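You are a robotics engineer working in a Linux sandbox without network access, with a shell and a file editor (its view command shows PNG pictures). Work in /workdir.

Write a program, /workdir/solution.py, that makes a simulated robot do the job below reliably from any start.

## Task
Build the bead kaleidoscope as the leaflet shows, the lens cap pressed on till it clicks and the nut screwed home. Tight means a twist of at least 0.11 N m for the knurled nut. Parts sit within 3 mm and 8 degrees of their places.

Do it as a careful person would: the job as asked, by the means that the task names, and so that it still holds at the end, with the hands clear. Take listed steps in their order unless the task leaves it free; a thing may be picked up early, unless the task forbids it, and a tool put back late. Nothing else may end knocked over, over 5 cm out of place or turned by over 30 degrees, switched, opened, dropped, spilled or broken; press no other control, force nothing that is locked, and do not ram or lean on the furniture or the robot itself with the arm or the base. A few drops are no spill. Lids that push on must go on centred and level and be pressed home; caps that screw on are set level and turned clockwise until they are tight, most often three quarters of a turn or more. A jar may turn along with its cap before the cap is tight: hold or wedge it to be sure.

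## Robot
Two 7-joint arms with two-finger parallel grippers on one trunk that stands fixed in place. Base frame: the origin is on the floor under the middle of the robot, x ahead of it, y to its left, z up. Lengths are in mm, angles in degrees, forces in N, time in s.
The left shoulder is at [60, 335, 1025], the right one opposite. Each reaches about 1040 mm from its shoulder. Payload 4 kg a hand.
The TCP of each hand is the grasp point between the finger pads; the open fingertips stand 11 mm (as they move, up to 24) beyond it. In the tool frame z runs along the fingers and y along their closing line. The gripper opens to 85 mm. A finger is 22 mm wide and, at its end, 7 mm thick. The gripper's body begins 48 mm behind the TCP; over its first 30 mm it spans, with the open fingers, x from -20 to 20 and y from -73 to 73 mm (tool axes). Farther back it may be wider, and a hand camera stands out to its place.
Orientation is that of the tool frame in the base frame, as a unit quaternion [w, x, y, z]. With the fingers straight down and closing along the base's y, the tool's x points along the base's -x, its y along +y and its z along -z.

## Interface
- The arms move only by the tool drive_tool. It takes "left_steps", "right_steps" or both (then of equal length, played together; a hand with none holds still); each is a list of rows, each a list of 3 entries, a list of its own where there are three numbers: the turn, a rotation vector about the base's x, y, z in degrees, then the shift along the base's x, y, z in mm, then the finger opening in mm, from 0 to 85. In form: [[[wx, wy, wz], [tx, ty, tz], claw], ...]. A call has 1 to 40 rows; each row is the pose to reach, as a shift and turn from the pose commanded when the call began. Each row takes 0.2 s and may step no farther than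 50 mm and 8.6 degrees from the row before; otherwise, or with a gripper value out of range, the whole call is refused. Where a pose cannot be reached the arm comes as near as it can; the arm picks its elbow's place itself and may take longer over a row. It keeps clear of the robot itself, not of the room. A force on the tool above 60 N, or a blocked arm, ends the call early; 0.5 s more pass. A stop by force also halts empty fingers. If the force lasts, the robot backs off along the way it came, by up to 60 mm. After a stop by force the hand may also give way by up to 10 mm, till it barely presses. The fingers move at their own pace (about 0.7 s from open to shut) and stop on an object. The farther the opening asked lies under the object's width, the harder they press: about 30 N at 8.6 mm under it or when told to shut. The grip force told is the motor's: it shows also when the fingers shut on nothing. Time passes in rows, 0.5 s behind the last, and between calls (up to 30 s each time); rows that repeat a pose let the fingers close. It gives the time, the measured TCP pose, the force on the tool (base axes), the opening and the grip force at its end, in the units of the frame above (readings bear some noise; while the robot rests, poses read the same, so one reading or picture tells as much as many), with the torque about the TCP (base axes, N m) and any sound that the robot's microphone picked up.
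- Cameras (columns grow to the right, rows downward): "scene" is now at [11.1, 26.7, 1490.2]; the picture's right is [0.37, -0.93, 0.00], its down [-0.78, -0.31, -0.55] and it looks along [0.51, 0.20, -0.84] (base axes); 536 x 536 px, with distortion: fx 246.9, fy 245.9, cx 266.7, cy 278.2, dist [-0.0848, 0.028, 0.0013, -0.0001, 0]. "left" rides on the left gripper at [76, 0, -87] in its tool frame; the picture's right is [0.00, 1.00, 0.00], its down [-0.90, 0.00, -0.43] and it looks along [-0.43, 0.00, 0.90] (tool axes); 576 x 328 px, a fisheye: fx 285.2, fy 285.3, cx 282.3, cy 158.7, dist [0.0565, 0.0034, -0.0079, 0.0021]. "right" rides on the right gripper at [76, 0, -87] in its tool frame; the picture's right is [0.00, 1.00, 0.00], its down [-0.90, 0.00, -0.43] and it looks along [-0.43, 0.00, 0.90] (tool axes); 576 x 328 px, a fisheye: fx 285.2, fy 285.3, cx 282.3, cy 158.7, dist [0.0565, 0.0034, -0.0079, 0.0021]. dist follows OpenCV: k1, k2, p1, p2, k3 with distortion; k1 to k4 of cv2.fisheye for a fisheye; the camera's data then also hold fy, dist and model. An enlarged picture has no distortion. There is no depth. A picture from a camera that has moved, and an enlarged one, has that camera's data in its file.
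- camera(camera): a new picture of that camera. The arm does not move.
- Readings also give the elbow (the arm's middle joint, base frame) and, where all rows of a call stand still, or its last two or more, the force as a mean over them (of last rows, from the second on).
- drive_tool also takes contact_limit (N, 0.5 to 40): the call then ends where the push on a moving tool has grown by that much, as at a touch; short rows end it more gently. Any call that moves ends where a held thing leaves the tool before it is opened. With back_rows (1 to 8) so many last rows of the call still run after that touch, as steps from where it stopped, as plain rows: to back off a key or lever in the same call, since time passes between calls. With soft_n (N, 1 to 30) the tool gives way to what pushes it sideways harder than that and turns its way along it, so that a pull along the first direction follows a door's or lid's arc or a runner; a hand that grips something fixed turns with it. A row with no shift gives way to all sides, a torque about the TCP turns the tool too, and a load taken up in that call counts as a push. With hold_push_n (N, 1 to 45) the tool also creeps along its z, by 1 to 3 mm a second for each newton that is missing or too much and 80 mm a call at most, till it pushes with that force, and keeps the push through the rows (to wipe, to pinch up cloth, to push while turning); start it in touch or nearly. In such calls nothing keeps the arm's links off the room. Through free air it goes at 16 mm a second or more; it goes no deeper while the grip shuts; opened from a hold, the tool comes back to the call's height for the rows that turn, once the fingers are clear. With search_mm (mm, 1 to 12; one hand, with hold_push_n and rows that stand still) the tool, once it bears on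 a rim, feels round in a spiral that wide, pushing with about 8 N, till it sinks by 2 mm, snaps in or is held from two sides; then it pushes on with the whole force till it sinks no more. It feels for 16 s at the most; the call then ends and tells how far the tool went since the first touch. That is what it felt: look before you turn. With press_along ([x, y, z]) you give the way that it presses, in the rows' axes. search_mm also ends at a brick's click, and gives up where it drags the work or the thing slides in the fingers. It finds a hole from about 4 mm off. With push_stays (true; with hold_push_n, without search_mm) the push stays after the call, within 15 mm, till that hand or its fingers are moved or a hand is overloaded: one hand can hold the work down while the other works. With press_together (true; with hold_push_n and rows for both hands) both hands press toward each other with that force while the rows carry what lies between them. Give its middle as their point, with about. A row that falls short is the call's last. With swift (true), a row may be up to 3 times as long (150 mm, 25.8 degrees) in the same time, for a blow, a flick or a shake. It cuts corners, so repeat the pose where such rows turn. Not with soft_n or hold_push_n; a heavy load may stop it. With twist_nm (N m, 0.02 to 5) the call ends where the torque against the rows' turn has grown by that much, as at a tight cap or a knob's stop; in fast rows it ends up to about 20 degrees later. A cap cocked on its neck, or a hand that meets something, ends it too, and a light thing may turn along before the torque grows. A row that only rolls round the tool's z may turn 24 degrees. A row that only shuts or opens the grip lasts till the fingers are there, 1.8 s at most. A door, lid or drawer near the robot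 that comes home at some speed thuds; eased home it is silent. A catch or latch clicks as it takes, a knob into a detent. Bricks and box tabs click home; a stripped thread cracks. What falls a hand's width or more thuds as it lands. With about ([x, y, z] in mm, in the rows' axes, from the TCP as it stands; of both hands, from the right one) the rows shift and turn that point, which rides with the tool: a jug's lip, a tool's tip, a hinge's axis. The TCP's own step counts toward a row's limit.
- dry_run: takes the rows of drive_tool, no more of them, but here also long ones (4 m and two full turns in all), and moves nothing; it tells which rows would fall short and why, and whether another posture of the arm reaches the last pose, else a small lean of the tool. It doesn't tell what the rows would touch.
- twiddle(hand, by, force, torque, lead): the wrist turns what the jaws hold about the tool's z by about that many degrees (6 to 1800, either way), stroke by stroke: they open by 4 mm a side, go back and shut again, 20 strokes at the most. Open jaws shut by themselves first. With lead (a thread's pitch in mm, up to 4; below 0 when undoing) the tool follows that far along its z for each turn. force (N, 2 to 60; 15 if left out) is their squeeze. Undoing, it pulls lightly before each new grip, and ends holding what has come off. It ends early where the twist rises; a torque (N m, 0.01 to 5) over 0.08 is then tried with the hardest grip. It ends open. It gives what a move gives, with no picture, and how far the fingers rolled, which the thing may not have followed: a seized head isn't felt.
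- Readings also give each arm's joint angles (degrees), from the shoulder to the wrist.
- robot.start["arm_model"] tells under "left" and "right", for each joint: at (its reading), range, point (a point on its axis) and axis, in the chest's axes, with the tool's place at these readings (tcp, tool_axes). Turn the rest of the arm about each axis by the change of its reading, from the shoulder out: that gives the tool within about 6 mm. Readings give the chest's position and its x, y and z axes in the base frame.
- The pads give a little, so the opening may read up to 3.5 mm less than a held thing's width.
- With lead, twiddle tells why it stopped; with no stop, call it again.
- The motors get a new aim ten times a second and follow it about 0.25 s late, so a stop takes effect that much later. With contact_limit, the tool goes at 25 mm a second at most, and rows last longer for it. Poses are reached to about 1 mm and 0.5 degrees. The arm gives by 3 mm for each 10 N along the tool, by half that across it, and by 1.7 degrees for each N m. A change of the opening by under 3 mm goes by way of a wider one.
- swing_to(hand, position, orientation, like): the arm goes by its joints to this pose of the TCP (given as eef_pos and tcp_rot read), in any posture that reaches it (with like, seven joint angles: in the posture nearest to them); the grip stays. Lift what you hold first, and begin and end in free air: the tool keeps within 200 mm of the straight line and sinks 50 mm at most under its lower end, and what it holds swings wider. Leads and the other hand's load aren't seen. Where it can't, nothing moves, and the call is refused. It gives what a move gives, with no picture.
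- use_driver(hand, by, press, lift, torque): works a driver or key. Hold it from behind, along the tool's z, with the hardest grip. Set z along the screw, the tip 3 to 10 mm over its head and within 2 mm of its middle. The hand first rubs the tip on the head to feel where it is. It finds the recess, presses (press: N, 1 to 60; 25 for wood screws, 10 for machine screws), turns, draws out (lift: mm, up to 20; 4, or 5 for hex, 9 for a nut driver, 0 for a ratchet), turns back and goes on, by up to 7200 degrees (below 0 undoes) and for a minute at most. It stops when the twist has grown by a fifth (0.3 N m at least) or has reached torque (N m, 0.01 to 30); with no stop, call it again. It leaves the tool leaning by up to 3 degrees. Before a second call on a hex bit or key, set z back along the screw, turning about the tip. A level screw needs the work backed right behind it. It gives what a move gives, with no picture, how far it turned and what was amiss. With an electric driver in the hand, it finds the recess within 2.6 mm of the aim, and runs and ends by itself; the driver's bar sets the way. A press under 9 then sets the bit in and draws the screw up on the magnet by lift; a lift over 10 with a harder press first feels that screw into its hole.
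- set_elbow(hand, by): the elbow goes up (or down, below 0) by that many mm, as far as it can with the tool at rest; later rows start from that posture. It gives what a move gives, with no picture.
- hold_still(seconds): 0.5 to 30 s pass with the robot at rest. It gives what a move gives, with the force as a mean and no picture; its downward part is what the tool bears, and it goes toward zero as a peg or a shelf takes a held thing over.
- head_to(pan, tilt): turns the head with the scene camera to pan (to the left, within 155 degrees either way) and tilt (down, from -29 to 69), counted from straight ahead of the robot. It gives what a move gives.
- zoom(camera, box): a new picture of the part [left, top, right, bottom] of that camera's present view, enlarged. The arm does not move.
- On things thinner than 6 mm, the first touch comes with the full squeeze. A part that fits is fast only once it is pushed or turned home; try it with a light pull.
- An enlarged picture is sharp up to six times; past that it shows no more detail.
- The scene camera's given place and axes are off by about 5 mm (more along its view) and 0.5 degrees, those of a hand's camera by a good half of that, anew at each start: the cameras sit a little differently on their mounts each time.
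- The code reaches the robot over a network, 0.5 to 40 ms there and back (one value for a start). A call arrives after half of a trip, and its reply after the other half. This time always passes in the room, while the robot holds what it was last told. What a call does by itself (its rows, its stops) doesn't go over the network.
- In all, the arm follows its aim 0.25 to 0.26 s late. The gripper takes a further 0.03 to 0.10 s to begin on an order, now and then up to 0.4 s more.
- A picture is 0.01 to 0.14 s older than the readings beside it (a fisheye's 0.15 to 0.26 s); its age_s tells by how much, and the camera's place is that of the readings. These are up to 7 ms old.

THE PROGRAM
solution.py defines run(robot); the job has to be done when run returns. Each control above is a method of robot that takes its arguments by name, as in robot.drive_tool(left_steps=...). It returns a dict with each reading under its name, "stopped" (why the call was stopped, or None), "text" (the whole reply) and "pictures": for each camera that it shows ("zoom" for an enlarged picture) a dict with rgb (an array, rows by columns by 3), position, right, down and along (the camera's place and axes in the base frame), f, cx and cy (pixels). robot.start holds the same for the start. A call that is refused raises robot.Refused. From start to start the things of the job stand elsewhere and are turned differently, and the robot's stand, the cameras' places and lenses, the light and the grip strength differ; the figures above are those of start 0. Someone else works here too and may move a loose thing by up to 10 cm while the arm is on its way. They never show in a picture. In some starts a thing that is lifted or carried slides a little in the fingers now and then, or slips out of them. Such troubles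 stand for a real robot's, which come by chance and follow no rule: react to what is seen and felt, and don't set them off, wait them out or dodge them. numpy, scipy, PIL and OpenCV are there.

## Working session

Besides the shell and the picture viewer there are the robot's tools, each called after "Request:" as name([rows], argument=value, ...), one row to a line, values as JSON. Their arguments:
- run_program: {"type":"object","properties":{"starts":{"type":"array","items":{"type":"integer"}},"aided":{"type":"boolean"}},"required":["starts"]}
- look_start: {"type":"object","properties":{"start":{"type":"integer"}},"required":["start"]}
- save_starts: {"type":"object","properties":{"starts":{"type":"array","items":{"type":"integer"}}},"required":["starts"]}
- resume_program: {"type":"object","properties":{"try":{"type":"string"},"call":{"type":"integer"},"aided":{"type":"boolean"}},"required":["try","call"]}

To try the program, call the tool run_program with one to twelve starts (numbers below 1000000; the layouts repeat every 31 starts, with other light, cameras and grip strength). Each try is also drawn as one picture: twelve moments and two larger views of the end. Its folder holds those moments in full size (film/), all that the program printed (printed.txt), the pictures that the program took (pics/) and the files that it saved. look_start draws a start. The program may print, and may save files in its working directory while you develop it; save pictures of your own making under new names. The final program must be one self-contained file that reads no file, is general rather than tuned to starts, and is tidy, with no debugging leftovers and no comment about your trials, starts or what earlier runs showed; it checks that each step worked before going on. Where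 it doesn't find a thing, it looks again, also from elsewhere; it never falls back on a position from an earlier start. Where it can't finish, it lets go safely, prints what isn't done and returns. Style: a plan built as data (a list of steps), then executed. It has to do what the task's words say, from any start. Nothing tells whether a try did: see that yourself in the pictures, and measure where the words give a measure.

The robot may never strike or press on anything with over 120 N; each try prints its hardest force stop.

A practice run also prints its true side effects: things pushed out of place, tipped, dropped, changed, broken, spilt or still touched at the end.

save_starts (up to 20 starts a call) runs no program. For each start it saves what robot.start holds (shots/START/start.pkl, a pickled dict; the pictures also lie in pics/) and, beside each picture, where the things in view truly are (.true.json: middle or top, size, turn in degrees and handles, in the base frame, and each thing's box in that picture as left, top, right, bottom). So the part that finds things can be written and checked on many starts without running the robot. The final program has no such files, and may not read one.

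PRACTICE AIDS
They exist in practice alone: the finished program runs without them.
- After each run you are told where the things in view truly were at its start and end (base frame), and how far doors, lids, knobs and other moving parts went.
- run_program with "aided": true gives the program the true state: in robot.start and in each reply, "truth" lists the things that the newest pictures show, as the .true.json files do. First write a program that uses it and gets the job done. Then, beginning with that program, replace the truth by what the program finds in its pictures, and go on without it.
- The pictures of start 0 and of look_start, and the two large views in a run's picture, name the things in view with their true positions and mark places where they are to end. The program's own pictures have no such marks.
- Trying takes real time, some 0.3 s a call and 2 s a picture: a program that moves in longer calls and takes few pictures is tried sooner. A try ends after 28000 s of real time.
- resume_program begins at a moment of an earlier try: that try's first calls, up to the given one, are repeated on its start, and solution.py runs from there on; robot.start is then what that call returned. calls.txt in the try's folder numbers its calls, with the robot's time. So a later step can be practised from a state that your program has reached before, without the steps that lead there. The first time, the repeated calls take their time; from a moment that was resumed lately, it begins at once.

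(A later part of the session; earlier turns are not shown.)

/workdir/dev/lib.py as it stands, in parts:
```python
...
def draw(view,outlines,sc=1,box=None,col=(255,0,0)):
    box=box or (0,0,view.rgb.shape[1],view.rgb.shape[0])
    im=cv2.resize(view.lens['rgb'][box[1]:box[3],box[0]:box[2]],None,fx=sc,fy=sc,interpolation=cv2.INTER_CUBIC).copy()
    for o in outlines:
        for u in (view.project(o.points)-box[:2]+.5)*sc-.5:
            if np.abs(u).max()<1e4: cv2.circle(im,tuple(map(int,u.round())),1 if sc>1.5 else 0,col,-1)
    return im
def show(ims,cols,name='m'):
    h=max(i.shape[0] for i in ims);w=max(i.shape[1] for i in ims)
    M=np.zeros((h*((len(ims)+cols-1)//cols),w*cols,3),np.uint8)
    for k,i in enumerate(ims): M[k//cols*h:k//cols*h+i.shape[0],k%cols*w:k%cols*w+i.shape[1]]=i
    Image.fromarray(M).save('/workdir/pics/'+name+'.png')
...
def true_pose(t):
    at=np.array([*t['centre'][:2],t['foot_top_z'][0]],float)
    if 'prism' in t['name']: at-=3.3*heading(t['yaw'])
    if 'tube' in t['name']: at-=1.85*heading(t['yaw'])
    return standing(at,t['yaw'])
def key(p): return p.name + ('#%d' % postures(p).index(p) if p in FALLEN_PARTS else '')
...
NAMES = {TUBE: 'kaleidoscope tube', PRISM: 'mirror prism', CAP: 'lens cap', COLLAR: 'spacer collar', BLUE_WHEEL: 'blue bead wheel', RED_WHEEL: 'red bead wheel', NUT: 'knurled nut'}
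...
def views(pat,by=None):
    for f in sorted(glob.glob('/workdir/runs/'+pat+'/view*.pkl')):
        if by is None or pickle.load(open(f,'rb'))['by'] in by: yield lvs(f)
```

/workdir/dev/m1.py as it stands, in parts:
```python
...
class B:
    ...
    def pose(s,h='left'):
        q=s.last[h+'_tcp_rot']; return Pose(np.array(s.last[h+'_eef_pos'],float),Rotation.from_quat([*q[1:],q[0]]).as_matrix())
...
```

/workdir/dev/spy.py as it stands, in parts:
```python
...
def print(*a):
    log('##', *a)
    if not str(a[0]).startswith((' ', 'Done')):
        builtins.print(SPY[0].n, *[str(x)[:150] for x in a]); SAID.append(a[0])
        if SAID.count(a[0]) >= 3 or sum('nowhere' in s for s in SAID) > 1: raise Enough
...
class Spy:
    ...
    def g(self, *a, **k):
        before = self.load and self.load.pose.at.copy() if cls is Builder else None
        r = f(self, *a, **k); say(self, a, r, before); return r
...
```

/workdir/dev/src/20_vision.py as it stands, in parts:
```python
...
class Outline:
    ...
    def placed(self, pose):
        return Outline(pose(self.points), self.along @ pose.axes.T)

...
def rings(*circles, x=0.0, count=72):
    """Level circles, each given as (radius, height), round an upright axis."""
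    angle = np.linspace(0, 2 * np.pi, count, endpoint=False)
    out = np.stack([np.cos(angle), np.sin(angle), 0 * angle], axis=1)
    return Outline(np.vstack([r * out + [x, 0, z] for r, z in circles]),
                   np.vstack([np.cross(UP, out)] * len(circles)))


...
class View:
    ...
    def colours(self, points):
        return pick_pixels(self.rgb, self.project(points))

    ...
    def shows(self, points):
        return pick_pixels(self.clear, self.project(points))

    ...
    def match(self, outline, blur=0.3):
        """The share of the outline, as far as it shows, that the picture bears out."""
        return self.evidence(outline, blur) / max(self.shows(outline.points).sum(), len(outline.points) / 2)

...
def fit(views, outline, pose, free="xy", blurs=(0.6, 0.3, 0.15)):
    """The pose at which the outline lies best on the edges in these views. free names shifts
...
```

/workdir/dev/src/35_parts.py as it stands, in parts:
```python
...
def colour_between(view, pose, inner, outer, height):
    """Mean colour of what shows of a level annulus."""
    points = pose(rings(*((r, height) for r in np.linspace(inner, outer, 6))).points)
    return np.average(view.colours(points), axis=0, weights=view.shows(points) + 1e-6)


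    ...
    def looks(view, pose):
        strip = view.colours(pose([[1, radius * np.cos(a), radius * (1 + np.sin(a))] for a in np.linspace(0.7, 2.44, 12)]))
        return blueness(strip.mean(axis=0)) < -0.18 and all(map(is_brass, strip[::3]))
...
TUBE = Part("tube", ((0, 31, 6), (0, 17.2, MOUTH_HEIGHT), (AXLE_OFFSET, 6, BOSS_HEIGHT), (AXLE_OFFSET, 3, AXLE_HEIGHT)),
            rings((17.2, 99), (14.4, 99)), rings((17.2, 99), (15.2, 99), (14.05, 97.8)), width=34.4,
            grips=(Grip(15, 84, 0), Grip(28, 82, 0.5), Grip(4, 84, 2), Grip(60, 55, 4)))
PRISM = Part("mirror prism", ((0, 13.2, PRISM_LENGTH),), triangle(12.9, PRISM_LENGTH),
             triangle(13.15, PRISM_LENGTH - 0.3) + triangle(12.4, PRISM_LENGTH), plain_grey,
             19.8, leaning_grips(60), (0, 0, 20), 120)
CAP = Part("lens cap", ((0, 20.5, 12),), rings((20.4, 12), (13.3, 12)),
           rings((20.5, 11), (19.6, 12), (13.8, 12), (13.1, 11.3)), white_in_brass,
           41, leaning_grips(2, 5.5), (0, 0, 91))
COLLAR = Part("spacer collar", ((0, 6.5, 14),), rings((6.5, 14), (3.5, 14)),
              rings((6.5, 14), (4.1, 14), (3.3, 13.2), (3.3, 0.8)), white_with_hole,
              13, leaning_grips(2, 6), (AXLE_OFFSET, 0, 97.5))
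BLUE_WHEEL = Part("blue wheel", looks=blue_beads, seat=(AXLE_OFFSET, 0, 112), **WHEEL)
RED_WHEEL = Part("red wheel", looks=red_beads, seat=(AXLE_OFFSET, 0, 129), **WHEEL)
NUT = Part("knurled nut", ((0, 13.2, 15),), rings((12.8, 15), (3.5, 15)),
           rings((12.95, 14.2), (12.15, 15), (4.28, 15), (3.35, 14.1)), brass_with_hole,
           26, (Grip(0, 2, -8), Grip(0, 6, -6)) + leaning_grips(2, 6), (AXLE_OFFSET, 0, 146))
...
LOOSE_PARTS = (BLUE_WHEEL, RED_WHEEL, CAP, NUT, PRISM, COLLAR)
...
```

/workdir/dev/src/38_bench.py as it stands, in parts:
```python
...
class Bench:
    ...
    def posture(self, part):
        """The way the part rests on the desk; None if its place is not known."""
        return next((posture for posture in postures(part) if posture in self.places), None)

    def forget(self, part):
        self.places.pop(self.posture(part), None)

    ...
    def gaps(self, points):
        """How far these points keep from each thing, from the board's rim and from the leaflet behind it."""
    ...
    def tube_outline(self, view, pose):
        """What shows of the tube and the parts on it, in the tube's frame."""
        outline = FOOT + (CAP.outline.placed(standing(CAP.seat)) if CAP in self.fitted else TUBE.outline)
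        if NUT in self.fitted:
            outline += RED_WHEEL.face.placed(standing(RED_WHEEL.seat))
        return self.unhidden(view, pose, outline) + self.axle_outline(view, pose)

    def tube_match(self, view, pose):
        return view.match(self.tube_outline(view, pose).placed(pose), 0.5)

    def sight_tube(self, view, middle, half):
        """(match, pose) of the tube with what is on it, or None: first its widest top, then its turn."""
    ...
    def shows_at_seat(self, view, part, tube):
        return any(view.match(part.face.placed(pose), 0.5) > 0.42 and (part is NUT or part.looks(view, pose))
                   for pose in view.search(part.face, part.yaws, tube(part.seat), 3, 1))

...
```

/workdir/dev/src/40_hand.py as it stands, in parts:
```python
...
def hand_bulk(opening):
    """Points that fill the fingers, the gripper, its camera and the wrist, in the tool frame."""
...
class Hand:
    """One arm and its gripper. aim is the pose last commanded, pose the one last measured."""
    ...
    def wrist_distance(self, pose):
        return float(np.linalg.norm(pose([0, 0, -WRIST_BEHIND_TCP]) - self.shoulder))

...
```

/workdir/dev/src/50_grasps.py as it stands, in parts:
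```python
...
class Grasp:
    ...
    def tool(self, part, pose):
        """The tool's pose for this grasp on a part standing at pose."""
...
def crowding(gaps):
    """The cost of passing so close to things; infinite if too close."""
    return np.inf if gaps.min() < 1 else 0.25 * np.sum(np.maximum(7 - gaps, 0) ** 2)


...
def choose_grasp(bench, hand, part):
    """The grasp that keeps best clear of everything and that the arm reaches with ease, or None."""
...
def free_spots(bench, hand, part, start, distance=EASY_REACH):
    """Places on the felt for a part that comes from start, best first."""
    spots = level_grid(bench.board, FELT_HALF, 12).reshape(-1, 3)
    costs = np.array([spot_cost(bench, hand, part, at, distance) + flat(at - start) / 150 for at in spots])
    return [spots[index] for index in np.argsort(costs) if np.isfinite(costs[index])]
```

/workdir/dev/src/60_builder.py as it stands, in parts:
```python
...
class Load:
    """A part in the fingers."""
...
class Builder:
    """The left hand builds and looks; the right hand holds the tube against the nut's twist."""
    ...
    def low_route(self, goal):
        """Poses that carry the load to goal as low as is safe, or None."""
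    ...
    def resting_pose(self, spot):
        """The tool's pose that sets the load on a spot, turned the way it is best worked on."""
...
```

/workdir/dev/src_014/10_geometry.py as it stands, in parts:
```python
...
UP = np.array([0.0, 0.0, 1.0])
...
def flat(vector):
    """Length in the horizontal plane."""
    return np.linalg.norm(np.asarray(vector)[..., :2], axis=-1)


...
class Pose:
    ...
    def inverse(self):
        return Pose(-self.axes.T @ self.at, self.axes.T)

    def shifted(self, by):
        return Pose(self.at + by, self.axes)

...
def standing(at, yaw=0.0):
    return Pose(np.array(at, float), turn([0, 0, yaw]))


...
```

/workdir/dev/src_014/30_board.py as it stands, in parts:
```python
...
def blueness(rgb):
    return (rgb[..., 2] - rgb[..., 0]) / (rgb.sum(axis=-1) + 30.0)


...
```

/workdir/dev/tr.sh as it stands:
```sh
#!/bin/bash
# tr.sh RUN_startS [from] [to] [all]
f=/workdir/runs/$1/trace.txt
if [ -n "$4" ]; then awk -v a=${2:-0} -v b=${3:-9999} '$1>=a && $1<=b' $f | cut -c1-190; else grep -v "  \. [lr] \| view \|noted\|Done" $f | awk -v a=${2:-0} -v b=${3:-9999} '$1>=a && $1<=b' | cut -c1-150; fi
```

Request:
run_program(starts=[31,32,33,34,35,36,37,39,43,46,47,49], aided=true)

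```text
start 31: the program ran to its end; ended at 469 s after 237 calls; force stops 0; side effects: none; picture: runs/021_start31/film.png
truly, at the start (base frame, mm): kaleidoscope tube middle [697.0, 292.0, 817.0], turned 35.0 degrees; mirror prism middle [635.0, 332.0, 778.0], turned 157.0 degrees; spacer collar middle [710.0, 368.0, 746.0], turned 74.0 degrees; blue bead wheel middle [823.0, 212.0, 747.0], turned 1.0 degrees; red bead wheel middle [741.0, 120.0, 747.0], turned -141.0 degrees; lens cap middle [590.0, 394.0, 745.0], turned 38.0 degrees; knurled nut middle [458.0, 442.0, 746.0], turned 115.0 degrees
truly, at the end (base frame, mm): kaleidoscope tube middle [626.0, 255.0, 817.0], turned 30.0 degrees; mirror prism middle [621.0, 255.0, 798.0], turned 173.0 degrees; spacer collar middle [648.0, 268.0, 844.0], turned 99.0 degrees; blue bead wheel middle [648.0, 269.0, 859.0], turned 10.0 degrees; red bead wheel middle [648.0, 269.0, 876.0], turned -159.0 degrees; lens cap middle [624.0, 255.0, 836.0], turned 59.0 degrees; knurled nut middle [649.0, 269.0, 893.0], turned 131.0 degrees; blue bead board middle [663.0, 325.0, 742.0], turned -47.0 degrees
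122 put the red wheel on the axle: the red wheel is not where it was seen
twist 0.17 wall 1722

start 32: the program ran to its end; ended at 439 s after 210 calls; force stops 0; side effects: none; picture: runs/021_start32/film.png
truly, at the start (base frame, mm): kaleidoscope tube middle [730.0, 286.0, 817.0], turned -28.0 degrees; mirror prism middle [569.0, 420.0, 778.0], turned -25.0 degrees; spacer collar middle [774.0, 338.0, 746.0], turned 73.0 degrees; blue bead wheel middle [657.0, 218.0, 747.0], turned -147.0 degrees; red bead wheel middle [764.0, 124.0, 747.0], turned -174.0 degrees; lens cap middle [726.0, 398.0, 745.0], turned -71.0 degrees; knurled nut middle [676.0, 462.0, 746.0], turned -120.0 degrees
truly, at the end (base frame, mm): kaleidoscope tube middle [571.0, 313.0, 817.0], turned 24.0 degrees; mirror prism middle [573.0, 312.0, 798.0], turned -7.0 degrees; spacer collar middle [596.0, 323.0, 844.0], turned 94.0 degrees; blue bead wheel middle [595.0, 323.0, 859.0], turned -132.0 degrees; red bead wheel middle [596.0, 324.0, 876.0], turned -131.0 degrees; lens cap middle [570.0, 312.0, 836.0], turned -109.0 degrees; knurled nut middle [595.0, 323.0, 893.0], turned 23.0 degrees; blue bead board middle [672.0, 311.0, 742.0], turned -45.0 degrees
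twist 0.19 wall 1605

start 33: the program ran to its end; ended at 490 s after 267 calls; force stops 0; side effects: none; picture: runs/021_start33/film.png
truly, at the start (base frame, mm): kaleidoscope tube middle [549.0, 524.0, 817.0], turned 100.0 degrees; mirror prism middle [465.0, 363.0, 778.0], turned -146.0 degrees; spacer collar middle [694.0, 354.0, 746.0], turned -21.0 degrees; blue bead wheel middle [761.0, 177.0, 747.0], turned -54.0 degrees; red bead wheel middle [646.0, 238.0, 747.0], turned 79.0 degrees; lens cap middle [563.0, 409.0, 745.0], turned 58.0 degrees; knurled nut middle [625.0, 338.0, 746.0], turned 106.0 degrees
truly, at the end (base frame, mm): kaleidoscope tube middle [507.0, 482.0, 817.0], turned 46.0 degrees; mirror prism middle [506.0, 477.0, 798.0], turned -109.0 degrees; spacer collar middle [526.0, 501.0, 844.0], turned 23.0 degrees; blue bead wheel middle [526.0, 501.0, 859.0], turned 1.0 degrees; red bead wheel middle [526.0, 501.0, 876.0], turned 122.0 degrees; lens cap middle [506.0, 481.0, 836.0], turned 62.0 degrees; knurled nut middle [526.0, 501.0, 893.0], turned 160.0 degrees; blue bead board middle [638.0, 335.0, 742.0], turned -49.0 degrees
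twist 0.19 wall 1729

start 34: the program ran to its end; ended at 1049 s after 431 calls; force stops 0; side effects: none; picture: runs/021_start34/film.png
truly, at the start (base frame, mm): kaleidoscope tube middle [702.0, 351.0, 817.0], turned 89.0 degrees; mirror prism middle [450.0, 433.0, 747.0], turned -141.0 degrees; spacer collar middle [625.0, 368.0, 746.0], turned 57.0 degrees; blue bead wheel middle [825.0, 200.0, 747.0], turned -47.0 degrees; red bead wheel middle [724.0, 108.0, 747.0], turned 79.0 degrees; lens cap middle [700.0, 236.0, 745.0], turned 126.0 degrees; knurled nut middle [518.0, 430.0, 746.0], turned 53.0 degrees; blue bead board middle [658.0, 298.0, 742.0], turned -47.0 degrees
truly, at the end (base frame, mm): kaleidoscope tube middle [587.0, 267.0, 817.0], turned 20.0 degrees; mirror prism middle [492.0, 368.0, 744.0], turned -84.0 degrees; spacer collar middle [625.0, 369.0, 746.0], turned 57.0 degrees; blue bead wheel middle [825.0, 200.0, 747.0], turned -47.0 degrees; red bead wheel middle [724.0, 108.0, 747.0], turned 79.0 degrees; lens cap middle [701.0, 236.0, 745.0], turned 126.0 degrees; knurled nut middle [518.0, 430.0, 746.0], turned 53.0 degrees; blue bead board middle [658.0, 298.0, 742.0], turned -47.0 degrees; kaleidoscope leaflet middle [852.0, 505.0, 863.0], turned -52.0 degrees
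161 slide the mirror prism into the tube: the mirror prism cannot be taken upright
296 slide the mirror prism into the tube: the mirror prism cannot be taken upright
431 slide the mirror prism into the tube: the mirror prism cannot be taken upright
ABORTED
twist 0.00 wall 2415

start 35: the program ran to its end; ended at 529 s after 272 calls; force stops 0; side effects: none; picture: runs/021_start35/film.png
truly, at the start (base frame, mm): kaleidoscope tube middle [762.0, 348.0, 817.0], turned -143.0 degrees; mirror prism middle [613.0, 407.0, 778.0], turned 86.0 degrees; spacer collar middle [461.0, 358.0, 746.0], turned -140.0 degrees; blue bead wheel middle [841.0, 219.0, 747.0], turned -45.0 degrees; red bead wheel middle [709.0, 161.0, 747.0], turned -43.0 degrees; lens cap middle [611.0, 288.0, 745.0], turned -102.0 degrees; knurled nut middle [529.0, 477.0, 746.0], turned -68.0 degrees
truly, at the end (base frame, mm): kaleidoscope tube middle [711.0, 304.0, 817.0], turned 29.0 degrees; mirror prism middle [708.0, 306.0, 798.0], turned 123.0 degrees; spacer collar middle [734.0, 317.0, 844.0], turned -72.0 degrees; blue bead wheel middle [735.0, 316.0, 859.0], turned -9.0 degrees; red bead wheel middle [735.0, 316.0, 876.0], turned -4.0 degrees; lens cap middle [710.0, 303.0, 836.0], turned -75.0 degrees; knurled nut middle [734.0, 317.0, 893.0], turned -9.0 degrees; blue bead board middle [672.0, 311.0, 742.0], turned -45.0 degrees
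twist 0.23 wall 1809

start 36: the program ran to its end; ended at 443 s after 218 calls; force stops 0; side effects: none; picture: runs/021_start36/film.png
truly, at the start (base frame, mm): kaleidoscope tube middle [679.0, 403.0, 817.0], turned 121.0 degrees; mirror prism middle [596.0, 524.0, 778.0], turned -27.0 degrees; spacer collar middle [627.0, 499.0, 746.0], turned -26.0 degrees; blue bead wheel middle [842.0, 225.0, 747.0], turned -42.0 degrees; red bead wheel middle [782.0, 302.0, 747.0], turned -32.0 degrees; lens cap middle [603.0, 238.0, 745.0], turned 178.0 degrees; knurled nut middle [644.0, 173.0, 746.0], turned 159.0 degrees; blue bead board middle [667.0, 307.0, 742.0], turned -42.0 degrees; kaleidoscope leaflet middle [870.0, 536.0, 863.0], turned -44.0 degrees
truly, at the end (base frame, mm): kaleidoscope tube middle [636.0, 361.0, 817.0], turned 35.0 degrees; mirror prism middle [637.0, 362.0, 798.0], turned 8.0 degrees; spacer collar middle [657.0, 376.0, 844.0], turned -33.0 degrees; blue bead wheel middle [657.0, 376.0, 859.0], turned 5.0 degrees; red bead wheel middle [657.0, 376.0, 876.0], turned -15.0 degrees; lens cap middle [634.0, 360.0, 836.0], turned -178.0 degrees; knurled nut middle [657.0, 376.0, 893.0], turned -121.0 degrees; blue bead board middle [667.0, 307.0, 742.0], turned -42.0 degrees
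twist 0.19 wall 1639

start 37: the program ran to its end; ended at 513 s after 260 calls; force stops 0; side effects: none; picture: runs/021_start37/film.png
truly, at the start (base frame, mm): kaleidoscope tube middle [584.0, 352.0, 817.0], turned 148.0 degrees; mirror prism middle [458.0, 325.0, 769.0], turned -128.0 degrees; spacer collar middle [542.0, 558.0, 746.0], turned -126.0 degrees; blue bead wheel middle [806.0, 255.0, 747.0], turned -45.0 degrees; red bead wheel middle [477.0, 418.0, 747.0], turned 13.0 degrees; lens cap middle [672.0, 454.0, 745.0], turned -71.0 degrees; knurled nut middle [663.0, 380.0, 746.0], turned 28.0 degrees; blue bead board middle [636.0, 346.0, 742.0], turned -45.0 degrees; kaleidoscope leaflet middle [838.0, 561.0, 863.0], turned -34.0 degrees
truly, at the end (base frame, mm): kaleidoscope tube middle [597.0, 285.0, 817.0], turned 33.0 degrees; mirror prism middle [597.0, 280.0, 798.0], turned -58.0 degrees; spacer collar middle [619.0, 299.0, 844.0], turned -80.0 degrees; blue bead wheel middle [619.0, 299.0, 859.0], turned -2.0 degrees; red bead wheel middle [619.0, 299.0, 876.0], turned 11.0 degrees; lens cap middle [595.0, 284.0, 836.0], turned -70.0 degrees; knurled nut middle [619.0, 299.0, 893.0], turned 42.0 degrees; blue bead board middle [637.0, 346.0, 742.0], turned -45.0 degrees
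23 stand the tube within easy reach: the left hand did not get through (stopped in row 12 (left hand): the held thing left the tool; the commanded pose i
twist 0.18 wall 1839

start 39: the program ran to its end; ended at 507 s after 272 calls; force stops 0; side effects: none; picture: runs/021_start39/film.png
truly, at the start (base frame, mm): kaleidoscope tube middle [586.0, 276.0, 817.0], turned 2.0 degrees; mirror prism middle [523.0, 414.0, 778.0], turned -58.0 degrees; spacer collar middle [563.0, 401.0, 746.0], turned 141.0 degrees; blue bead wheel middle [802.0, 297.0, 747.0], turned -94.0 degrees; red bead wheel middle [701.0, 169.0, 747.0], turned -12.0 degrees; lens cap middle [467.0, 476.0, 745.0], turned 127.0 degrees; knurled nut middle [701.0, 410.0, 746.0], turned -71.0 degrees; blue bead board middle [633.0, 345.0, 742.0], turned -45.0 degrees; kaleidoscope leaflet middle [806.0, 586.0, 863.0], turned -54.0 degrees
truly, at the end (base frame, mm): kaleidoscope tube middle [587.0, 275.0, 817.0], turned 4.0 degrees; mirror prism middle [585.0, 271.0, 798.0], turned -81.0 degrees; spacer collar middle [613.0, 276.0, 844.0], turned 134.0 degrees; blue bead wheel middle [613.0, 276.0, 859.0], turned -90.0 degrees; red bead wheel middle [613.0, 276.0, 876.0], turned -18.0 degrees; lens cap middle [586.0, 275.0, 836.0], turned 140.0 degrees; knurled nut middle [614.0, 277.0, 893.0], turned 106.0 degrees; blue bead board middle [633.0, 345.0, 742.0], turned -45.0 degrees
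twist 0.19 wall 1787

start 43: the program ran to its end; ended at 619 s after 303 calls; force stops 0; side effects: none; picture: runs/021_start43/film.png
truly, at the start (base frame, mm): kaleidoscope tube middle [621.0, 247.0, 817.0], turned 116.0 degrees; mirror prism middle [558.0, 438.0, 778.0], turned 172.0 degrees; spacer collar middle [568.0, 391.0, 746.0], turned -97.0 degrees; blue bead wheel middle [859.0, 210.0, 747.0], turned -41.0 degrees; red bead wheel middle [721.0, 145.0, 747.0], turned 9.0 degrees; lens cap middle [674.0, 383.0, 745.0], turned 151.0 degrees; knurled nut middle [706.0, 297.0, 746.0], turned 32.0 degrees; kaleidoscope leaflet middle [858.0, 532.0, 863.0], turned -45.0 degrees; blue bead board middle [683.0, 289.0, 742.0], turned -41.0 degrees
truly, at the end (base frame, mm): kaleidoscope tube middle [590.0, 274.0, 817.0], turned 27.0 degrees; mirror prism middle [585.0, 274.0, 798.0], turned 180.0 degrees; spacer collar middle [614.0, 285.0, 844.0], turned -84.0 degrees; blue bead wheel middle [614.0, 286.0, 859.0], turned -2.0 degrees; red bead wheel middle [614.0, 285.0, 876.0], turned 51.0 degrees; lens cap middle [589.0, 273.0, 836.0], turned -178.0 degrees; knurled nut middle [614.0, 285.0, 893.0], turned 34.0 degrees; blue bead board middle [683.0, 289.0, 742.0], turned -41.0 degrees
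163 start the knurled nut on its thread: the nut has not caught its thread
204 start the knurled nut on its thread: the nut has not caught its thread
twist 0.16 wall 2004

start 46: the program ran to its end; ended at 449 s after 232 calls; force stops 0; side effects: none; picture: runs/021_start46/film.png
truly, at the start (base frame, mm): kaleidoscope tube middle [633.0, 333.0, 817.0], turned 32.0 degrees; mirror prism middle [564.0, 392.0, 778.0], turned -179.0 degrees; spacer collar middle [562.0, 269.0, 746.0], turned -33.0 degrees; blue bead wheel middle [866.0, 233.0, 747.0], turned -137.0 degrees; red bead wheel middle [757.0, 192.0, 747.0], turned -20.0 degrees; lens cap middle [718.0, 365.0, 745.0], turned -69.0 degrees; knurled nut middle [490.0, 279.0, 737.0], turned 171.0 degrees
truly, at the end (base frame, mm): kaleidoscope tube middle [652.0, 281.0, 817.0], turned 29.0 degrees; mirror prism middle [646.0, 281.0, 798.0], turned 179.0 degrees; spacer collar middle [675.0, 293.0, 844.0], turned -44.0 degrees; blue bead wheel middle [675.0, 294.0, 859.0], turned -96.0 degrees; red bead wheel middle [675.0, 294.0, 876.0], turned -10.0 degrees; lens cap middle [650.0, 280.0, 836.0], turned -22.0 degrees; knurled nut middle [675.0, 294.0, 893.0], turned 10.0 degrees; blue bead board middle [672.0, 311.0, 742.0], turned -45.0 degrees
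twist 0.20 wall 1594

start 47: the program ran to its end; ended at 446 s after 213 calls; force stops 0; side effects: none; picture: runs/021_start47/film.png
truly, at the start (base frame, mm): kaleidoscope tube middle [640.0, 406.0, 817.0], turned -59.0 degrees; mirror prism middle [610.0, 532.0, 778.0], turned 13.0 degrees; spacer collar middle [535.0, 552.0, 746.0], turned -61.0 degrees; blue bead wheel middle [829.0, 253.0, 747.0], turned 141.0 degrees; red bead wheel middle [655.0, 264.0, 747.0], turned -29.0 degrees; lens cap middle [533.0, 376.0, 745.0], turned -179.0 degrees; knurled nut middle [487.0, 333.0, 746.0], turned -149.0 degrees; kaleidoscope leaflet middle [790.0, 582.0, 863.0], turned -47.0 degrees; blue bead board middle [636.0, 346.0, 742.0], turned -45.0 degrees
truly, at the end (base frame, mm): kaleidoscope tube middle [644.0, 386.0, 817.0], turned 36.0 degrees; mirror prism middle [646.0, 385.0, 798.0], turned 7.0 degrees; spacer collar middle [665.0, 401.0, 844.0], turned -17.0 degrees; blue bead wheel middle [666.0, 402.0, 859.0], turned -173.0 degrees; red bead wheel middle [666.0, 402.0, 876.0], turned 13.0 degrees; lens cap middle [643.0, 385.0, 836.0], turned -144.0 degrees; knurled nut middle [666.0, 401.0, 893.0], turned -80.0 degrees; blue bead board middle [636.0, 346.0, 742.0], turned -45.0 degrees
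twist 0.20 wall 1632

start 49: the program ran to its end; ended at 433 s after 253 calls; force stops 0; side effects: none; picture: runs/021_start49/film.png
truly, at the start (base frame, mm): kaleidoscope tube middle [639.0, 271.0, 817.0], turned -65.0 degrees; mirror prism middle [473.0, 355.0, 778.0], turned -165.0 degrees; spacer collar middle [736.0, 407.0, 746.0], turned 3.0 degrees; blue bead wheel middle [872.0, 235.0, 747.0], turned 106.0 degrees; red bead wheel middle [711.0, 198.0, 747.0], turned -119.0 degrees; lens cap middle [585.0, 475.0, 745.0], turned 129.0 degrees; knurled nut middle [794.0, 342.0, 746.0], turned 119.0 degrees; blue bead board middle [682.0, 303.0, 742.0], turned -43.0 degrees
truly, at the end (base frame, mm): kaleidoscope tube middle [612.0, 302.0, 817.0], turned 21.0 degrees; mirror prism middle [606.0, 303.0, 798.0], turned 173.0 degrees; spacer collar middle [636.0, 312.0, 844.0], turned -14.0 degrees; blue bead wheel middle [637.0, 311.0, 859.0], turned 135.0 degrees; red bead wheel middle [637.0, 312.0, 876.0], turned -96.0 degrees; lens cap middle [611.0, 302.0, 836.0], turned 160.0 degrees; knurled nut middle [794.0, 342.0, 746.0], turned 119.0 degrees; blue bead board middle [682.0, 303.0, 742.0], turned -43.0 degrees
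115 put the blue wheel on the axle: the blue wheel is not where it was seen
195 put the red wheel on the axle: the red wheel is nowhere to be seen
253 put the red wheel on the axle: the tube is nowhere to be seen
ABORTED
twist 0.00 wall 1865
```

```bash
cd /workdir/dev && ./tr.sh 021_start34 0 162 | cut -c1-135; echo; ./tr.sh 021_start49 112 200 | cut -c1-170; echo; ./tr.sh 021_start43 156 164 all | cut -c1-170;  ./tr.sh 021_start43 197 205 all | cut -c1-170; ./tr.sh 021_start43 236 246 all | cut -c1-170
```

```text
 16   44  239 found mirror prism#1 [452.5 434.7 739.2] 131 (err, ([ 2.5,  1.7, 10.2]), , tilt, 94)
 18   53  278 TUBE [701.3 349.2 739.2] 89 (err, ([-0.7,  0. ,  0.2]), 0, tilt, 0)
 21   58  309 close True tube [701.7 349.4 739.2] 89 (err, ([-0.3,  0.2,  0.2]), 0, tilt, 0)
 25   68  333 TOOK tube p15 l84 t0 y89 [-25.6   0.  105.5] w 34.6
 30   77  351 PUT [582.7 265.8 847.9]
 33   80  386 TUBE [585.7 266.6 739.2] 21 (err, ([0.4, 0.2, 0.2]), 1, tilt, 0)
 35   82  424 found mirror prism#1 [453.  434.8 739.2] 131 (err, ([ 3. ,  1.8, 10.2]), , tilt, 94)
 38   99  467 close True mirror prism#1 [453.5 433.7 744.8] 132 (err, ([ 3.5,  0.7, 15.8]), , tilt, 94)
 42  107  479 TOOK mirror prism#1 p0 l0 t0 y-48 [-20.1   0.   23.2] w 17.6
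 47  115  494 PUT [514.6 364.2 767.4]
 50  120  527 found mirror prism#1 [492.7 362.9 739.2] 4 (err, ([-0.3,  2.9, 10.2]), , tilt, 90)
 54  136  571 close True mirror prism#1 [492.8 363.  739.2] 3 (err, ([-0.2,  3. , 10.2]), , tilt, 90)
 59  144  585 TOOK mirror prism#1 p-18 l0 t90 y3 [ 1.8  0.  27. ] w 21.1
 65  158  612 PUT [514.5 364.6 821.2]
 68  162  645 found mirror prism#1 [489.  361.9 739.2] 4 (err, ([-0. ,  2.9, 10.2]), , tilt, 90)
 71  177  687 close True mirror prism#1 [489.2 362.2 739.2] 4 (err, ([ 0.2,  3.2, 10.2]), , tilt, 90)
 75  184  699 TOOK mirror prism#1 p-18 l0 t90 y4 [ 3.1  0.  26.2] w 20.5
 81  198  724 PUT [512.6 364.7 821.2]
 84  203  762 found mirror prism#1 [488.3 363.3 739.2] 5 (err, ([-0.7,  3.3, 10.2]), , tilt, 90)
 87  217  800 close True mirror prism#1 [488.6 363.5 739.2] 5 (err, ([-0.4,  3.5, 10.2]), , tilt, 90)
 91  224  816 TOOK mirror prism#1 p-18 l0 t90 y4 [ 5.3  0.  25.8] w 20.7
 97  237  840 PUT [510.3 364.4 822.5]
100  242  873 found mirror prism#1 [488.7 363.6 739.2] 4 (err, ([-0.3,  2.6, 10.2]), , tilt, 90)
103  257  917 close True mirror prism#1 [488.9 363.9 739.2] 4 (err, ([-0.1,  2.9, 10.2]), , tilt, 90)
107  264  923 TOOK mirror prism#1 p-18 l0 t90 y4 [ 6.1  0.  26.9] w 19.2
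113  278  944 PUT [509.6 363.9 824.1]
116  282  986 found mirror prism#1 [488.7 363.5 739.2] 4 (err, ([-0.3,  2.5, 10.2]), , tilt, 90)
119  298 1025 close True mirror prism#1 [488.5 363.8 739.2] 4 (err, ([-0.5,  2.8, 10.2]), , tilt, 90)
123  304 1036 TOOK mirror prism#1 p-18 l0 t90 y4 [ 5.6 -0.  25.7] w 20.7
129  318 1058 PUT [510.9 365.3 823.2]
132  323 1096 found mirror prism#1 [489.8 363.6 739.2] 4 (err, ([-0.2,  2.6, 10.2]), , tilt, 90)
135  338 1139 close True mirror prism#1 [490.2 363.8 739.2] 4 (err, ([ 0.2,  2.8, 10.2]), , tilt, 90)
139  344 1145 TOOK mirror prism#1 p-18 l0 t90 y4 [ 5.5  0.  27.1] w 19.0
145  358 1168 PUT [512.7 365.9 823. ]
148  363 1199 found mirror prism#1 [490.7 362.5 739.2] 4 (err, ([-0.3,  2.5, 10.2]), , tilt, 90)
151  377 1240 close True mirror prism#1 [490.8 363.3 739.2] 4 (err, ([-0.2,  3.3, 10.2]), , tilt, 90)
155  384 1248 TOOK mirror prism#1 p-18 l0 t90 y4 [ 5.8  0.  26.1] w 20.0
161  397 1268 PUT [512.6 364.6 822.4]
161  397 1268 ## slide the mirror prism into the tube: the mirror prism cannot be taken upright

112  219  824 found blue wheel [872.5 235.9 739.9] 0 (err, ([0.5, 0.9, 0.9]), , tilt, 0)
115  228  859 ## put the blue wheel on the axle: the blue wheel is not where it was seen
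117  232  862 SEATED blue wheel False [609.6 302.7 739.9] 23 (err, ([0.3, 1.4, 0.9]), 0, tilt, 0) (([817., 258., 739.]), 107.0, 0)
119  235  880 TUBE [609.9 301.9 739.9] 23 (err, ([0.6, 0.7, 0.9]), 0, tilt, 0)
121  238  912 found blue wheel [818.  258.1 739.9] 0 (err, ([1. , 0.1, 0.9]), , tilt, 0)
124  248  948 close True blue wheel [817.1 258.  739.9] 0 (err, ([ 0.1, -0. ,  0.9]), , tilt, 0)
128  253  955 TOOK blue wheel p36 l8 t0 y-10 [-13.7   0.   31.4] w 17.7
131  258  985 load [-13.3  -0.5  31.6] moved [ 0.3 -0.5  0.2] [575.6 286.9 914.2] 33 (err, ([-0.4, -0.1,  1.2]), , tilt, 0)
131  258  986 seat [634.6 312.5 739.9] match 0.63 [608.2 301.4 739.9] 23 (err, ([-1.1,  0.1,  0.9]), 0, tilt, 0)
135  270 1007 lowered True height 111.7 (([636., 312., 850.]), 137.0, 1) (([609.3, 301.3, 739. ]), 23.0, 0)
139  274 1038 SEATED blue wheel True [609.  302.7 739.9] 22 (err, ([-0.3,  1.4,  0.9]), -1, tilt, 0) (([636., 312., 851.]), 137.0, 0)
141  276 1065 found red wheel [711.4 198.4 739.9] 0 (err, ([0.4, 0.4, 0.9]), , tilt, 0)
145  286 1102 close True red wheel [710.4 198.2 739.9] 0 (err, ([-0.6,  0.2,  0.9]), , tilt, 0)
150  293 1110 TOOK red wheel p36 l8 t0 y0 [-15.6   0.   28.5] w 18.2
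153  297 1143 load [-16.3  -0.2  29.9] moved [-0.6 -0.2  1.4] [570.4 286.9 913.7] 23 (err, ([-0.6, -0.1, -0.3]), , tilt, 0)
153  297 1143 seat [635.6 312.5 739.9] match 0.78 [609.1 301.7 739.9] 22 (err, ([-0.2,  0.4,  0.9]), -1, tilt, 0)
157  308 1165 lowered True height 127.2 (([637., 312., 868.]), -96.0, 0) (([610.3, 301.3, 739. ]), 21.0, 0)
165  317 1221 SEATED red wheel False [609.1 301.7 739.9] 22 (err, ([-1.2,  0.3,  0.9]), 1, tilt, 0) (([637., 312., 868.]), -96.0, 0)
195  357 1488 ## put the red wheel on the axle: the red wheel is nowhere to be seen
200  363 1519 SEATED red wheel False [609.1 301.7 739.9] 22 (err, ([-1.2,  0.3,  0.9]), 1, tilt, 0) (([637., 312., 868.]), -96.0, 0)

156  305 1225 view 30 line_up
156  305 1226 load [-1.9 -0.  26. ] moved [-0.3  0.1  0. ] [592.5 275.6 913.2] 21 (err, ([-1.5, -0.4, -1.8]), , tilt, 0)
156  305 1226 seat [615.4 284.  739.5] match 0.82 [588.6 274.  739.5] 21 (err, ([ 0.3, -0.4,  0.5]), 0, tilt, 0)
157  307 1229  . l 3 [617.0, 284.3, 937.8] F [-0.1, 0.2, -0.9] Tz 0.03 w 25.3 42.6 j [ 22  41  34  72 -22  74  -9]  
158  308 1231  . l 2 (conta, 3) [616.8, 284.1, 932.4] F [0.2, 0.7, -0.1] Tz -0.01 w 25.3 42.5 j [ 22  42  34  72 -23  73  -9]  
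159  309 1237  . l 2 [618.0, 284.9, 934.4] F [-0.1, -1.9, -0.2] Tz -0.03 w 25.3 42.8 j [ 22  41  34  72 -22  73  -9]  
160  312 1244  . l 20 (conta, 3) [617.6, 285.0, 920.2] F [-0.3, 0.2, -0.2] Tz 0.02 w 25.3 42.6 j [ 22  42  33  73 -23  71  -9] in row 12 (left hand): the force on the too
160  312 1244 lowered True height 154.8 (([617., 285., 896.]), 56.0, 0) (([588.3, 274.3, 739. ]), 21.0, 0)
161  315 1253  . l 15 [613.7, 285.4, 919.8] F [0.1, 0.2, -0.9] Tz 0.0 w 25.3 42.9 j [  33   48   58   75  -41   78 -110]  
162  323 1276  . l 36 (twist, 0.08) [613.7, 283.4, 919.4] F [-0.1, -0.3, -0.4] Tz 0.01 w 25.3 42.7 j [  0  40  -9  74   6  67 136]  
163  326 1281  . l 11 (conta, 3.0) [613.7, 283.2, 924.6] F [0.2, -0.3, -0.9] Tz 0.01 w 25.3 43.2 j [  0  39  -9  73   6  68 136]  
163  326 1281 ## start the knurled nut on its thread: the nut has not caught its thread
164  327 1288  . r 2 [584.0, 268.7, 791.0] F [0.1, -0.6, 0.0] Tz 0.01 w 61.5 0.1 j [ 37  69 -19  90  -2 -45  20]  
197  393 1476 view 35 line_up
197  393 1476 load [-0.7 -0.2 26. ] moved [-0.  0. -0.] [593.4 275.5 914.4] -28 (err, ([0.4, 0.5, 0.4]), , tilt, 1)
197  393 1476 seat [615.3 284.3 739.5] match 0.85 [588.7 273.7 739.5] 22 (err, ([ 0.4, -0.7,  0.5]), 1, tilt, 0)
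198  394 1480  . l 3 [615.9, 285.1, 938.5] F [-0.2, 0.2, -0.2] Tz -0.01 w 25.1 35.3 j [  5  38   0  72   0  69 -26]  
199  395 1482  . l 2 (conta, 3) [615.0, 284.5, 932.7] F [0.2, -0.2, 0.4] Tz 0.03 w 25.1 35.6 j [  5  38   0  73   0  68 -26]  
200  396 1484  . l 2 [616.6, 284.0, 934.8] F [-0.1, 0.5, -0.4] Tz 0.04 w 25.1 35.0 j [  5  38   0  72   0  69 -26]  
201  399 1492  . l 20 (conta, 3) [616.3, 284.1, 920.4] F [-0.7, -0.2, 0.7] Tz 0.01 w 25.1 35.8 j [  5  39   0  74   0  67 -26] in row 12 (left hand): the force on the too
201  399 1492 lowered True height 154.9 (([616., 284., 894.]), 21.0, 1) (([588.3, 274.3, 739. ]), 21.0, 0)
202  403 1507  . l 15 [616.3, 284.9, 920.8] F [-0.7, -0.2, 0.7] Tz -0.02 w 25.1 35.2 j [  20   42   28   73  -19   71 -125]  
203  411 1533  . l 36 (twist, 0.08) [616.3, 284.6, 920.6] F [-1.5, 0.2, 1.4] Tz -0.01 w 25.1 35.4 j [-15  46 -40  71  29  73 121]  
204  413 1543  . l 11 (conta, 3.0) [616.0, 284.1, 925.4] F [-0.2, -1.0, 0.5] Tz -0.05 w 25.1 35.6 j [-15  46 -40  71  29  74 121]  
204  413 1543 ## start the knurled nut on its thread: the nut has not caught its thread
205  415 1545  . r 2 [583.7, 268.4, 791.7] F [0.9, -0.7, 0.3] Tz -0.03 w 61.6 0.0 j [ 37  68 -19  90  -2 -45  20]  
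236  477 1687 view 40 line_up
236  477 1688 load [ 0.4  0.3 25.3] moved [ 0.3  0.2 -0. ] [593.1 275.4 913.4] 11 (err, ([0.1, 0.4, 0.4]), , tilt, 1)
236  477 1688 seat [615.7 284.1 739.5] match 0.80 [589.1 273.6 739.5] 22 (err, ([ 0.8, -0.7,  0.5]), 1, tilt, 0)
237  479 1692  . l 3 [615.3, 283.9, 936.8] F [0.0, 0.4, -0.7] Tz -0.02 w 25.1 38.1 j [ 10  38  10  72  -6  70 -22]  
238  480 1694  . l 2 (conta, 3) [615.1, 283.8, 931.3] F [-1.0, -0.2, -1.2] Tz 0.0 w 25.1 38.1 j [ 10  39  10  72  -6  69 -22]  
239  481 1696  . l 2 [615.3, 284.0, 934.1] F [-0.4, 0.3, 0.5] Tz -0.01 w 25.1 38.4 j [ 10  39  10  72  -6  70 -22]  
240  484 1703  . l 20 (conta, 3) [614.7, 283.7, 917.5] F [-0.8, 0.1, -0.1] Tz -0.03 w 25.1 38.3 j [ 10  39  10  74  -7  67 -22] in row 12 (left hand): the force on the to
240  484 1703 lowered True height 152.7 (([615., 284., 892.]), 21.0, 0) (([588.3, 274.3, 739. ]), 21.0, 0)
241  487 1713  . l 15 [615.9, 284.3, 917.4] F [2.2, 0.7, 0.2] Tz -0.14 w 25.6 38.7 j [  24   43   37   74  -26   72 -121]  
242  496 1736  . l 36 (twist, 0.08) [616.7, 286.9, 916.8] F [0.8, 2.2, -0.5] Tz 0.0 w 25.6 38.2 j [-12  44 -32  72  23  70 125]  
243  497 1740  . l 11 (conta, 3.0) [616.9, 286.5, 916.8] F [-0.8, 1.4, 0.2] Tz -0.04 w 25.6 38.3 j [-12  44 -32  72  23  70 125] in row 6 (left hand): the force on the to
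244  498 1741  . l 2 [616.5, 284.2, 916.4] F [-0.1, 0.8, -0.3] Tz -0.01 w 38.2 0.1 j [-12  44 -32  73  23  69 125]  
244  498 1741 ## Done: start the knurled nut on its thread
245  500 1744  . l 2 (conta, 5) [614.3, 281.6, 909.5] F [0.0, 0.6, 0.2] Tz 0.0 w 40.5 0.0 j [-12  44 -32  74  23  69 124]  
246  505 1753  . l 13 [614.5, 281.6, 909.4] F [-0.5, -0.4, 0.0] Tz 0.01 w 40.5 0.0 j [  38   57   74   75  -54   86 -103]  
```

```bash
cd /workdir/dev && cat > p3.py <<'E'
from lib import *
from collections import Counter
v=[v for v in views('021_start34',['look_closely']) if v.call==71][0]
b=v.bench; print({key(p):x.at[:2].round() for p,x in b.places.items()})
h=Hand.__new__(Hand); h.shoulder=np.array([60,335,1025.]); h.width=20
B=Builder.__new__(Builder); B.hand=h; B.bench=b
P=b.posture(PRISM); g=choose_grasp(b,h,P); pose=b.places[P]; t=g.tool(P,pose); b.forget(P)
B.load=Load(P,t.inverse()*pose,g,t,20); h.aim=t.shifted(10*UP)
S=free_spots(b,h,P,pose.at,600); print(len(S))
for s in S[:240:6]:
    goal=B.resting_pose(s); gp=b.gaps(goal(hand_bulk(g.opening)))
    print(s[:2].round(),'%.0f'%flat(s-h.shoulder),'crowd %.0f'%crowding(gp),gp.argmin(),len(gp),'wr %.0f'%h.wrist_distance(goal),B.low_route(goal) is not None)
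E
python3 p3.py
```

```text
{'blue wheel': array([825., 201.]), 'red wheel': array([724., 108.]), 'lens cap': array([701., 236.]), 'wooden ring': array([608., 431.]), 'tube': array([586., 267.]), 'knurled nut': array([518., 430.]), 'spacer collar': array([625., 369.]), 'mirror prism#1': array([489., 362.])}
68
[698. 339.] 638 crowd inf 7 14 wr 358 False
[714. 322.] 654 crowd inf 7 14 wr 374 False
[723. 330.] 663 crowd inf 8 14 wr 382 False
[689. 314.] 629 crowd inf 7 14 wr 350 False
[672. 332.] 612 crowd inf 7 14 wr 335 False
[747. 287.] 689 crowd inf 7 14 wr 406 False
[764. 269.] 707 crowd inf 7 14 wr 422 False
[772. 277.] 715 crowd inf 7 14 wr 430 False
[554. 352.] 494 crowd 0 10 14 wr 235 False
[512. 362.] 453 crowd 0 10 14 wr 204 False
[511. 345.] 451 crowd 0 12 14 wr 203 False
[478. 380.] 421 crowd 0 12 14 wr 183 False
```

```bash
cd /workdir/dev && cat > t13.py <<'E'
from lib import *
ims=[]
for v in views('021_start49',['look_at_tube']):
    if not 158<v.call<166: continue
    b=v.bench; b.fitted=[TUBE,PRISM,CAP,COLLAR,BLUE_WHEEL,RED_WHEEL]; T=b.places[TUBE]
    s=b.sight_tube(v,T.at,45)
    print(v.call,s and (s[0],s[1].at,s[1].yaw), b.tube_match(v,T), b.shows_at_seat(v,RED_WHEEL,T), colour_between(v,T*standing(RED_WHEEL.seat),18,33,6))
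    ims.append(draw(v,[b.tube_outline(v,T).placed(T)],sc=500/v.rgb.shape[0],col=(0,255,0)))
show(ims,2)
E
python3 t13.py
```

```text
163 (np.float32(0.80599594), array([610.  , 301.42, 739.87]), 21.54609239827152) 0.6308313 False [146.24  95.34 117.01]
165 (np.float32(0.70564073), array([610.92, 301.93, 739.87]), 20.888022972187322) 0.64021146 False [139.84  91.16 111.75]
```

View /workdir/pics/m.png

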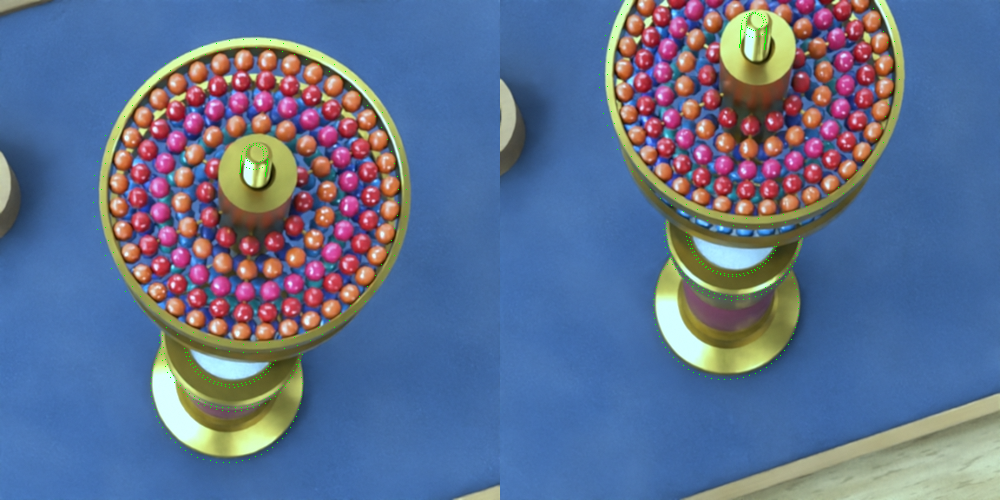

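```bash
cd /workdir/dev && cat > c1.py <<'E'
from lib import *
from collections import defaultdict
D=defaultdict(list)
def feats(p,v,x):
    c=lambda a,b,h: colour_between(v,x,a,b,h)
    if p is PRISM:
        k=v.colours(x(rings((2,78),(4,78)).points)); return dict(blue=blueness(k.mean(0)),std=k.std(0).mean())
    if p is CAP:
        l,r=c(0,11,12),c(15,19,12); return dict(rimblue=blueness(r) if r.min()<=200 else -.2,g_r=r[1]/r[0],lens=l[2]-min(r[2]+15,200))
    if p is COLLAR:
        f,h=c(4.6,5.6,14),c(0,2,14); return dict(blue=blueness(f),hole=h.sum()/f.sum())
    if p in (BLUE_WHEEL,RED_WHEEL):
        k=c(18,33,6); return dict(blue=blueness(k),r_g=k[0]/k[1],r_max=k[0]/max(k[1:]))
    if p is NUT:
        f,h=c(6,11,15),c(0,2,15); return dict(blue=blueness(f) if f.min()<=200 else -.2,g_r=f[1]/f[0],hole=h.sum()/f.sum())
for pat in ('014_start*','017_start*','021_start*'):
  for v in views(pat,['overlook','look_at_tube']):
    for p in LOOSE_PARTS:
        t=v.truth.get(NAMES[p])
        if not t or t['seen']!=v.call or t['tilt']>3: continue
        x=true_pose(t); on=x.at[2]>750
        if v.shows(x(p.face.points)).mean()<.99: continue
        if on and (v.by!='look_at_tube' or p is NUT or p in v.bench.fitted): continue
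        x=fit([v],p.face,x,p.freedom,(.6,)); m=v.match(p.face.placed(x),.5)
        if m<(.42 if on else .6): continue
        for k,f in feats(p,v,x).items(): D[p.name,'on' if on else 'desk',k].append(f)
        D[p.name,'on' if on else 'desk','match'].append(m); D[p.name,'on' if on else 'desk','pass'].append(float(p.looks(v,x)))
for k in sorted(D):
    a=np.array(D[k]); print(*k,len(a),np.percentile(a,[0,2,50,98,100]).round(2) if k[2]!='pass' else a.mean().round(3))
E
time python3 c1.py
```

```text
blue wheel desk blue 73 [0.24 0.25 0.28 0.39 0.4 ]
blue wheel desk match 73 [0.61 0.62 0.94 0.98 0.99]
blue wheel desk pass 73 1.0
blue wheel desk r_g 73 [0.32 0.33 0.46 0.51 0.52]
blue wheel desk r_max 73 [0.2  0.21 0.35 0.4  0.42]
blue wheel on blue 23 [0.15 0.15 0.2  0.28 0.31]
blue wheel on match 23 [0.67 0.79 0.96 0.98 0.98]
blue wheel on pass 23 1.0
blue wheel on r_g 23 [0.46 0.5  0.63 0.71 0.72]
blue wheel on r_max 23 [0.32 0.36 0.51 0.6  0.6 ]
knurled nut desk blue 197 [-0.36 -0.34 -0.28 -0.1   0.  ]
knurled nut desk g_r 197 [0.56 0.7  0.8  1.11 1.15]
knurled nut desk hole 197 [0.   0.01 0.07 0.26 1.56]
knurled nut desk match 197 [0.61 0.77 0.95 0.98 0.98]
knurled nut desk pass 197 0.99
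lens cap desk g_r 85 [0.68 0.7  0.79 1.05 1.08]
lens cap desk lens 85 [ 67.77 104.56 176.91 198.98 201.19]
lens cap desk match 85 [0.92 0.94 0.98 0.99 0.99]
lens cap desk pass 85 1.0
lens cap desk rimblue 85 [-0.36 -0.35 -0.27 -0.14 -0.13]
lens cap on g_r 21 [0.69 0.7  0.78 0.95 1.03]
lens cap on lens 21 [160.71 163.76 178.44 192.59 192.88]
lens cap on match 21 [0.89 0.89 0.91 0.94 0.94]
lens cap on pass 21 1.0
lens cap on rimblue 21 [-0.34 -0.34 -0.29 -0.2  -0.16]
mirror prism desk blue 65 [-0.07 -0.07 -0.02  0.13  0.14]
mirror prism desk match 65 [0.68 0.71 0.88 0.97 0.97]
mirror prism desk pass 65 1.0
mirror prism desk std 65 [ 0.33  0.46  1.31 14.84 19.94]
mirror prism on blue 23 [-0.08 -0.08 -0.02  0.09  0.13]
mirror prism on match 23 [0.95 0.95 0.98 0.99 0.99]
mirror prism on pass 23 1.0
mirror prism on std 23 [0.66 0.69 1.02 1.62 1.65]
red wheel desk blue 87 [-0.4  -0.4  -0.31 -0.22 -0.1 ]
red wheel desk match 87 [0.62 0.62 0.92 0.98 0.98]
red wheel desk pass 87 1.0
red wheel desk r_g 87 [1.53 2.01 2.52 3.16 3.21]
red wheel desk r_max 87 [1.38 1.95 2.52 3.16 3.21]
red wheel on blue 24 [-0.27 -0.27 -0.19 -0.07 -0.07]
red wheel on match 24 [0.64 0.65 0.92 0.97 0.97]
red wheel on pass 24 0.875
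red wheel on r_g 24 [1.48 1.48 1.82 2.14 2.15]
red wheel on r_max 24 [1.22 1.22 1.78 2.14 2.15]
spacer collar desk blue 136 [-0.07 -0.06 -0.    0.04  0.08]
spacer collar desk hole 136 [0.04 0.06 0.2  0.4  0.44]
spacer collar desk match 136 [0.83 0.9  0.97 0.99 0.99]
spacer collar desk pass 136 1.0
spacer collar on blue 22 [-0.09 -0.08 -0.03  0.04  0.07]
spacer collar on hole 22 [0.61 0.61 0.68 0.76 0.77]
spacer collar on match 22 [0.46 0.46 0.56 0.62 0.63]
spacer collar on pass 22 1.0
real	0m50.316s
user	0m25.054s
sys	0m1.919s
```

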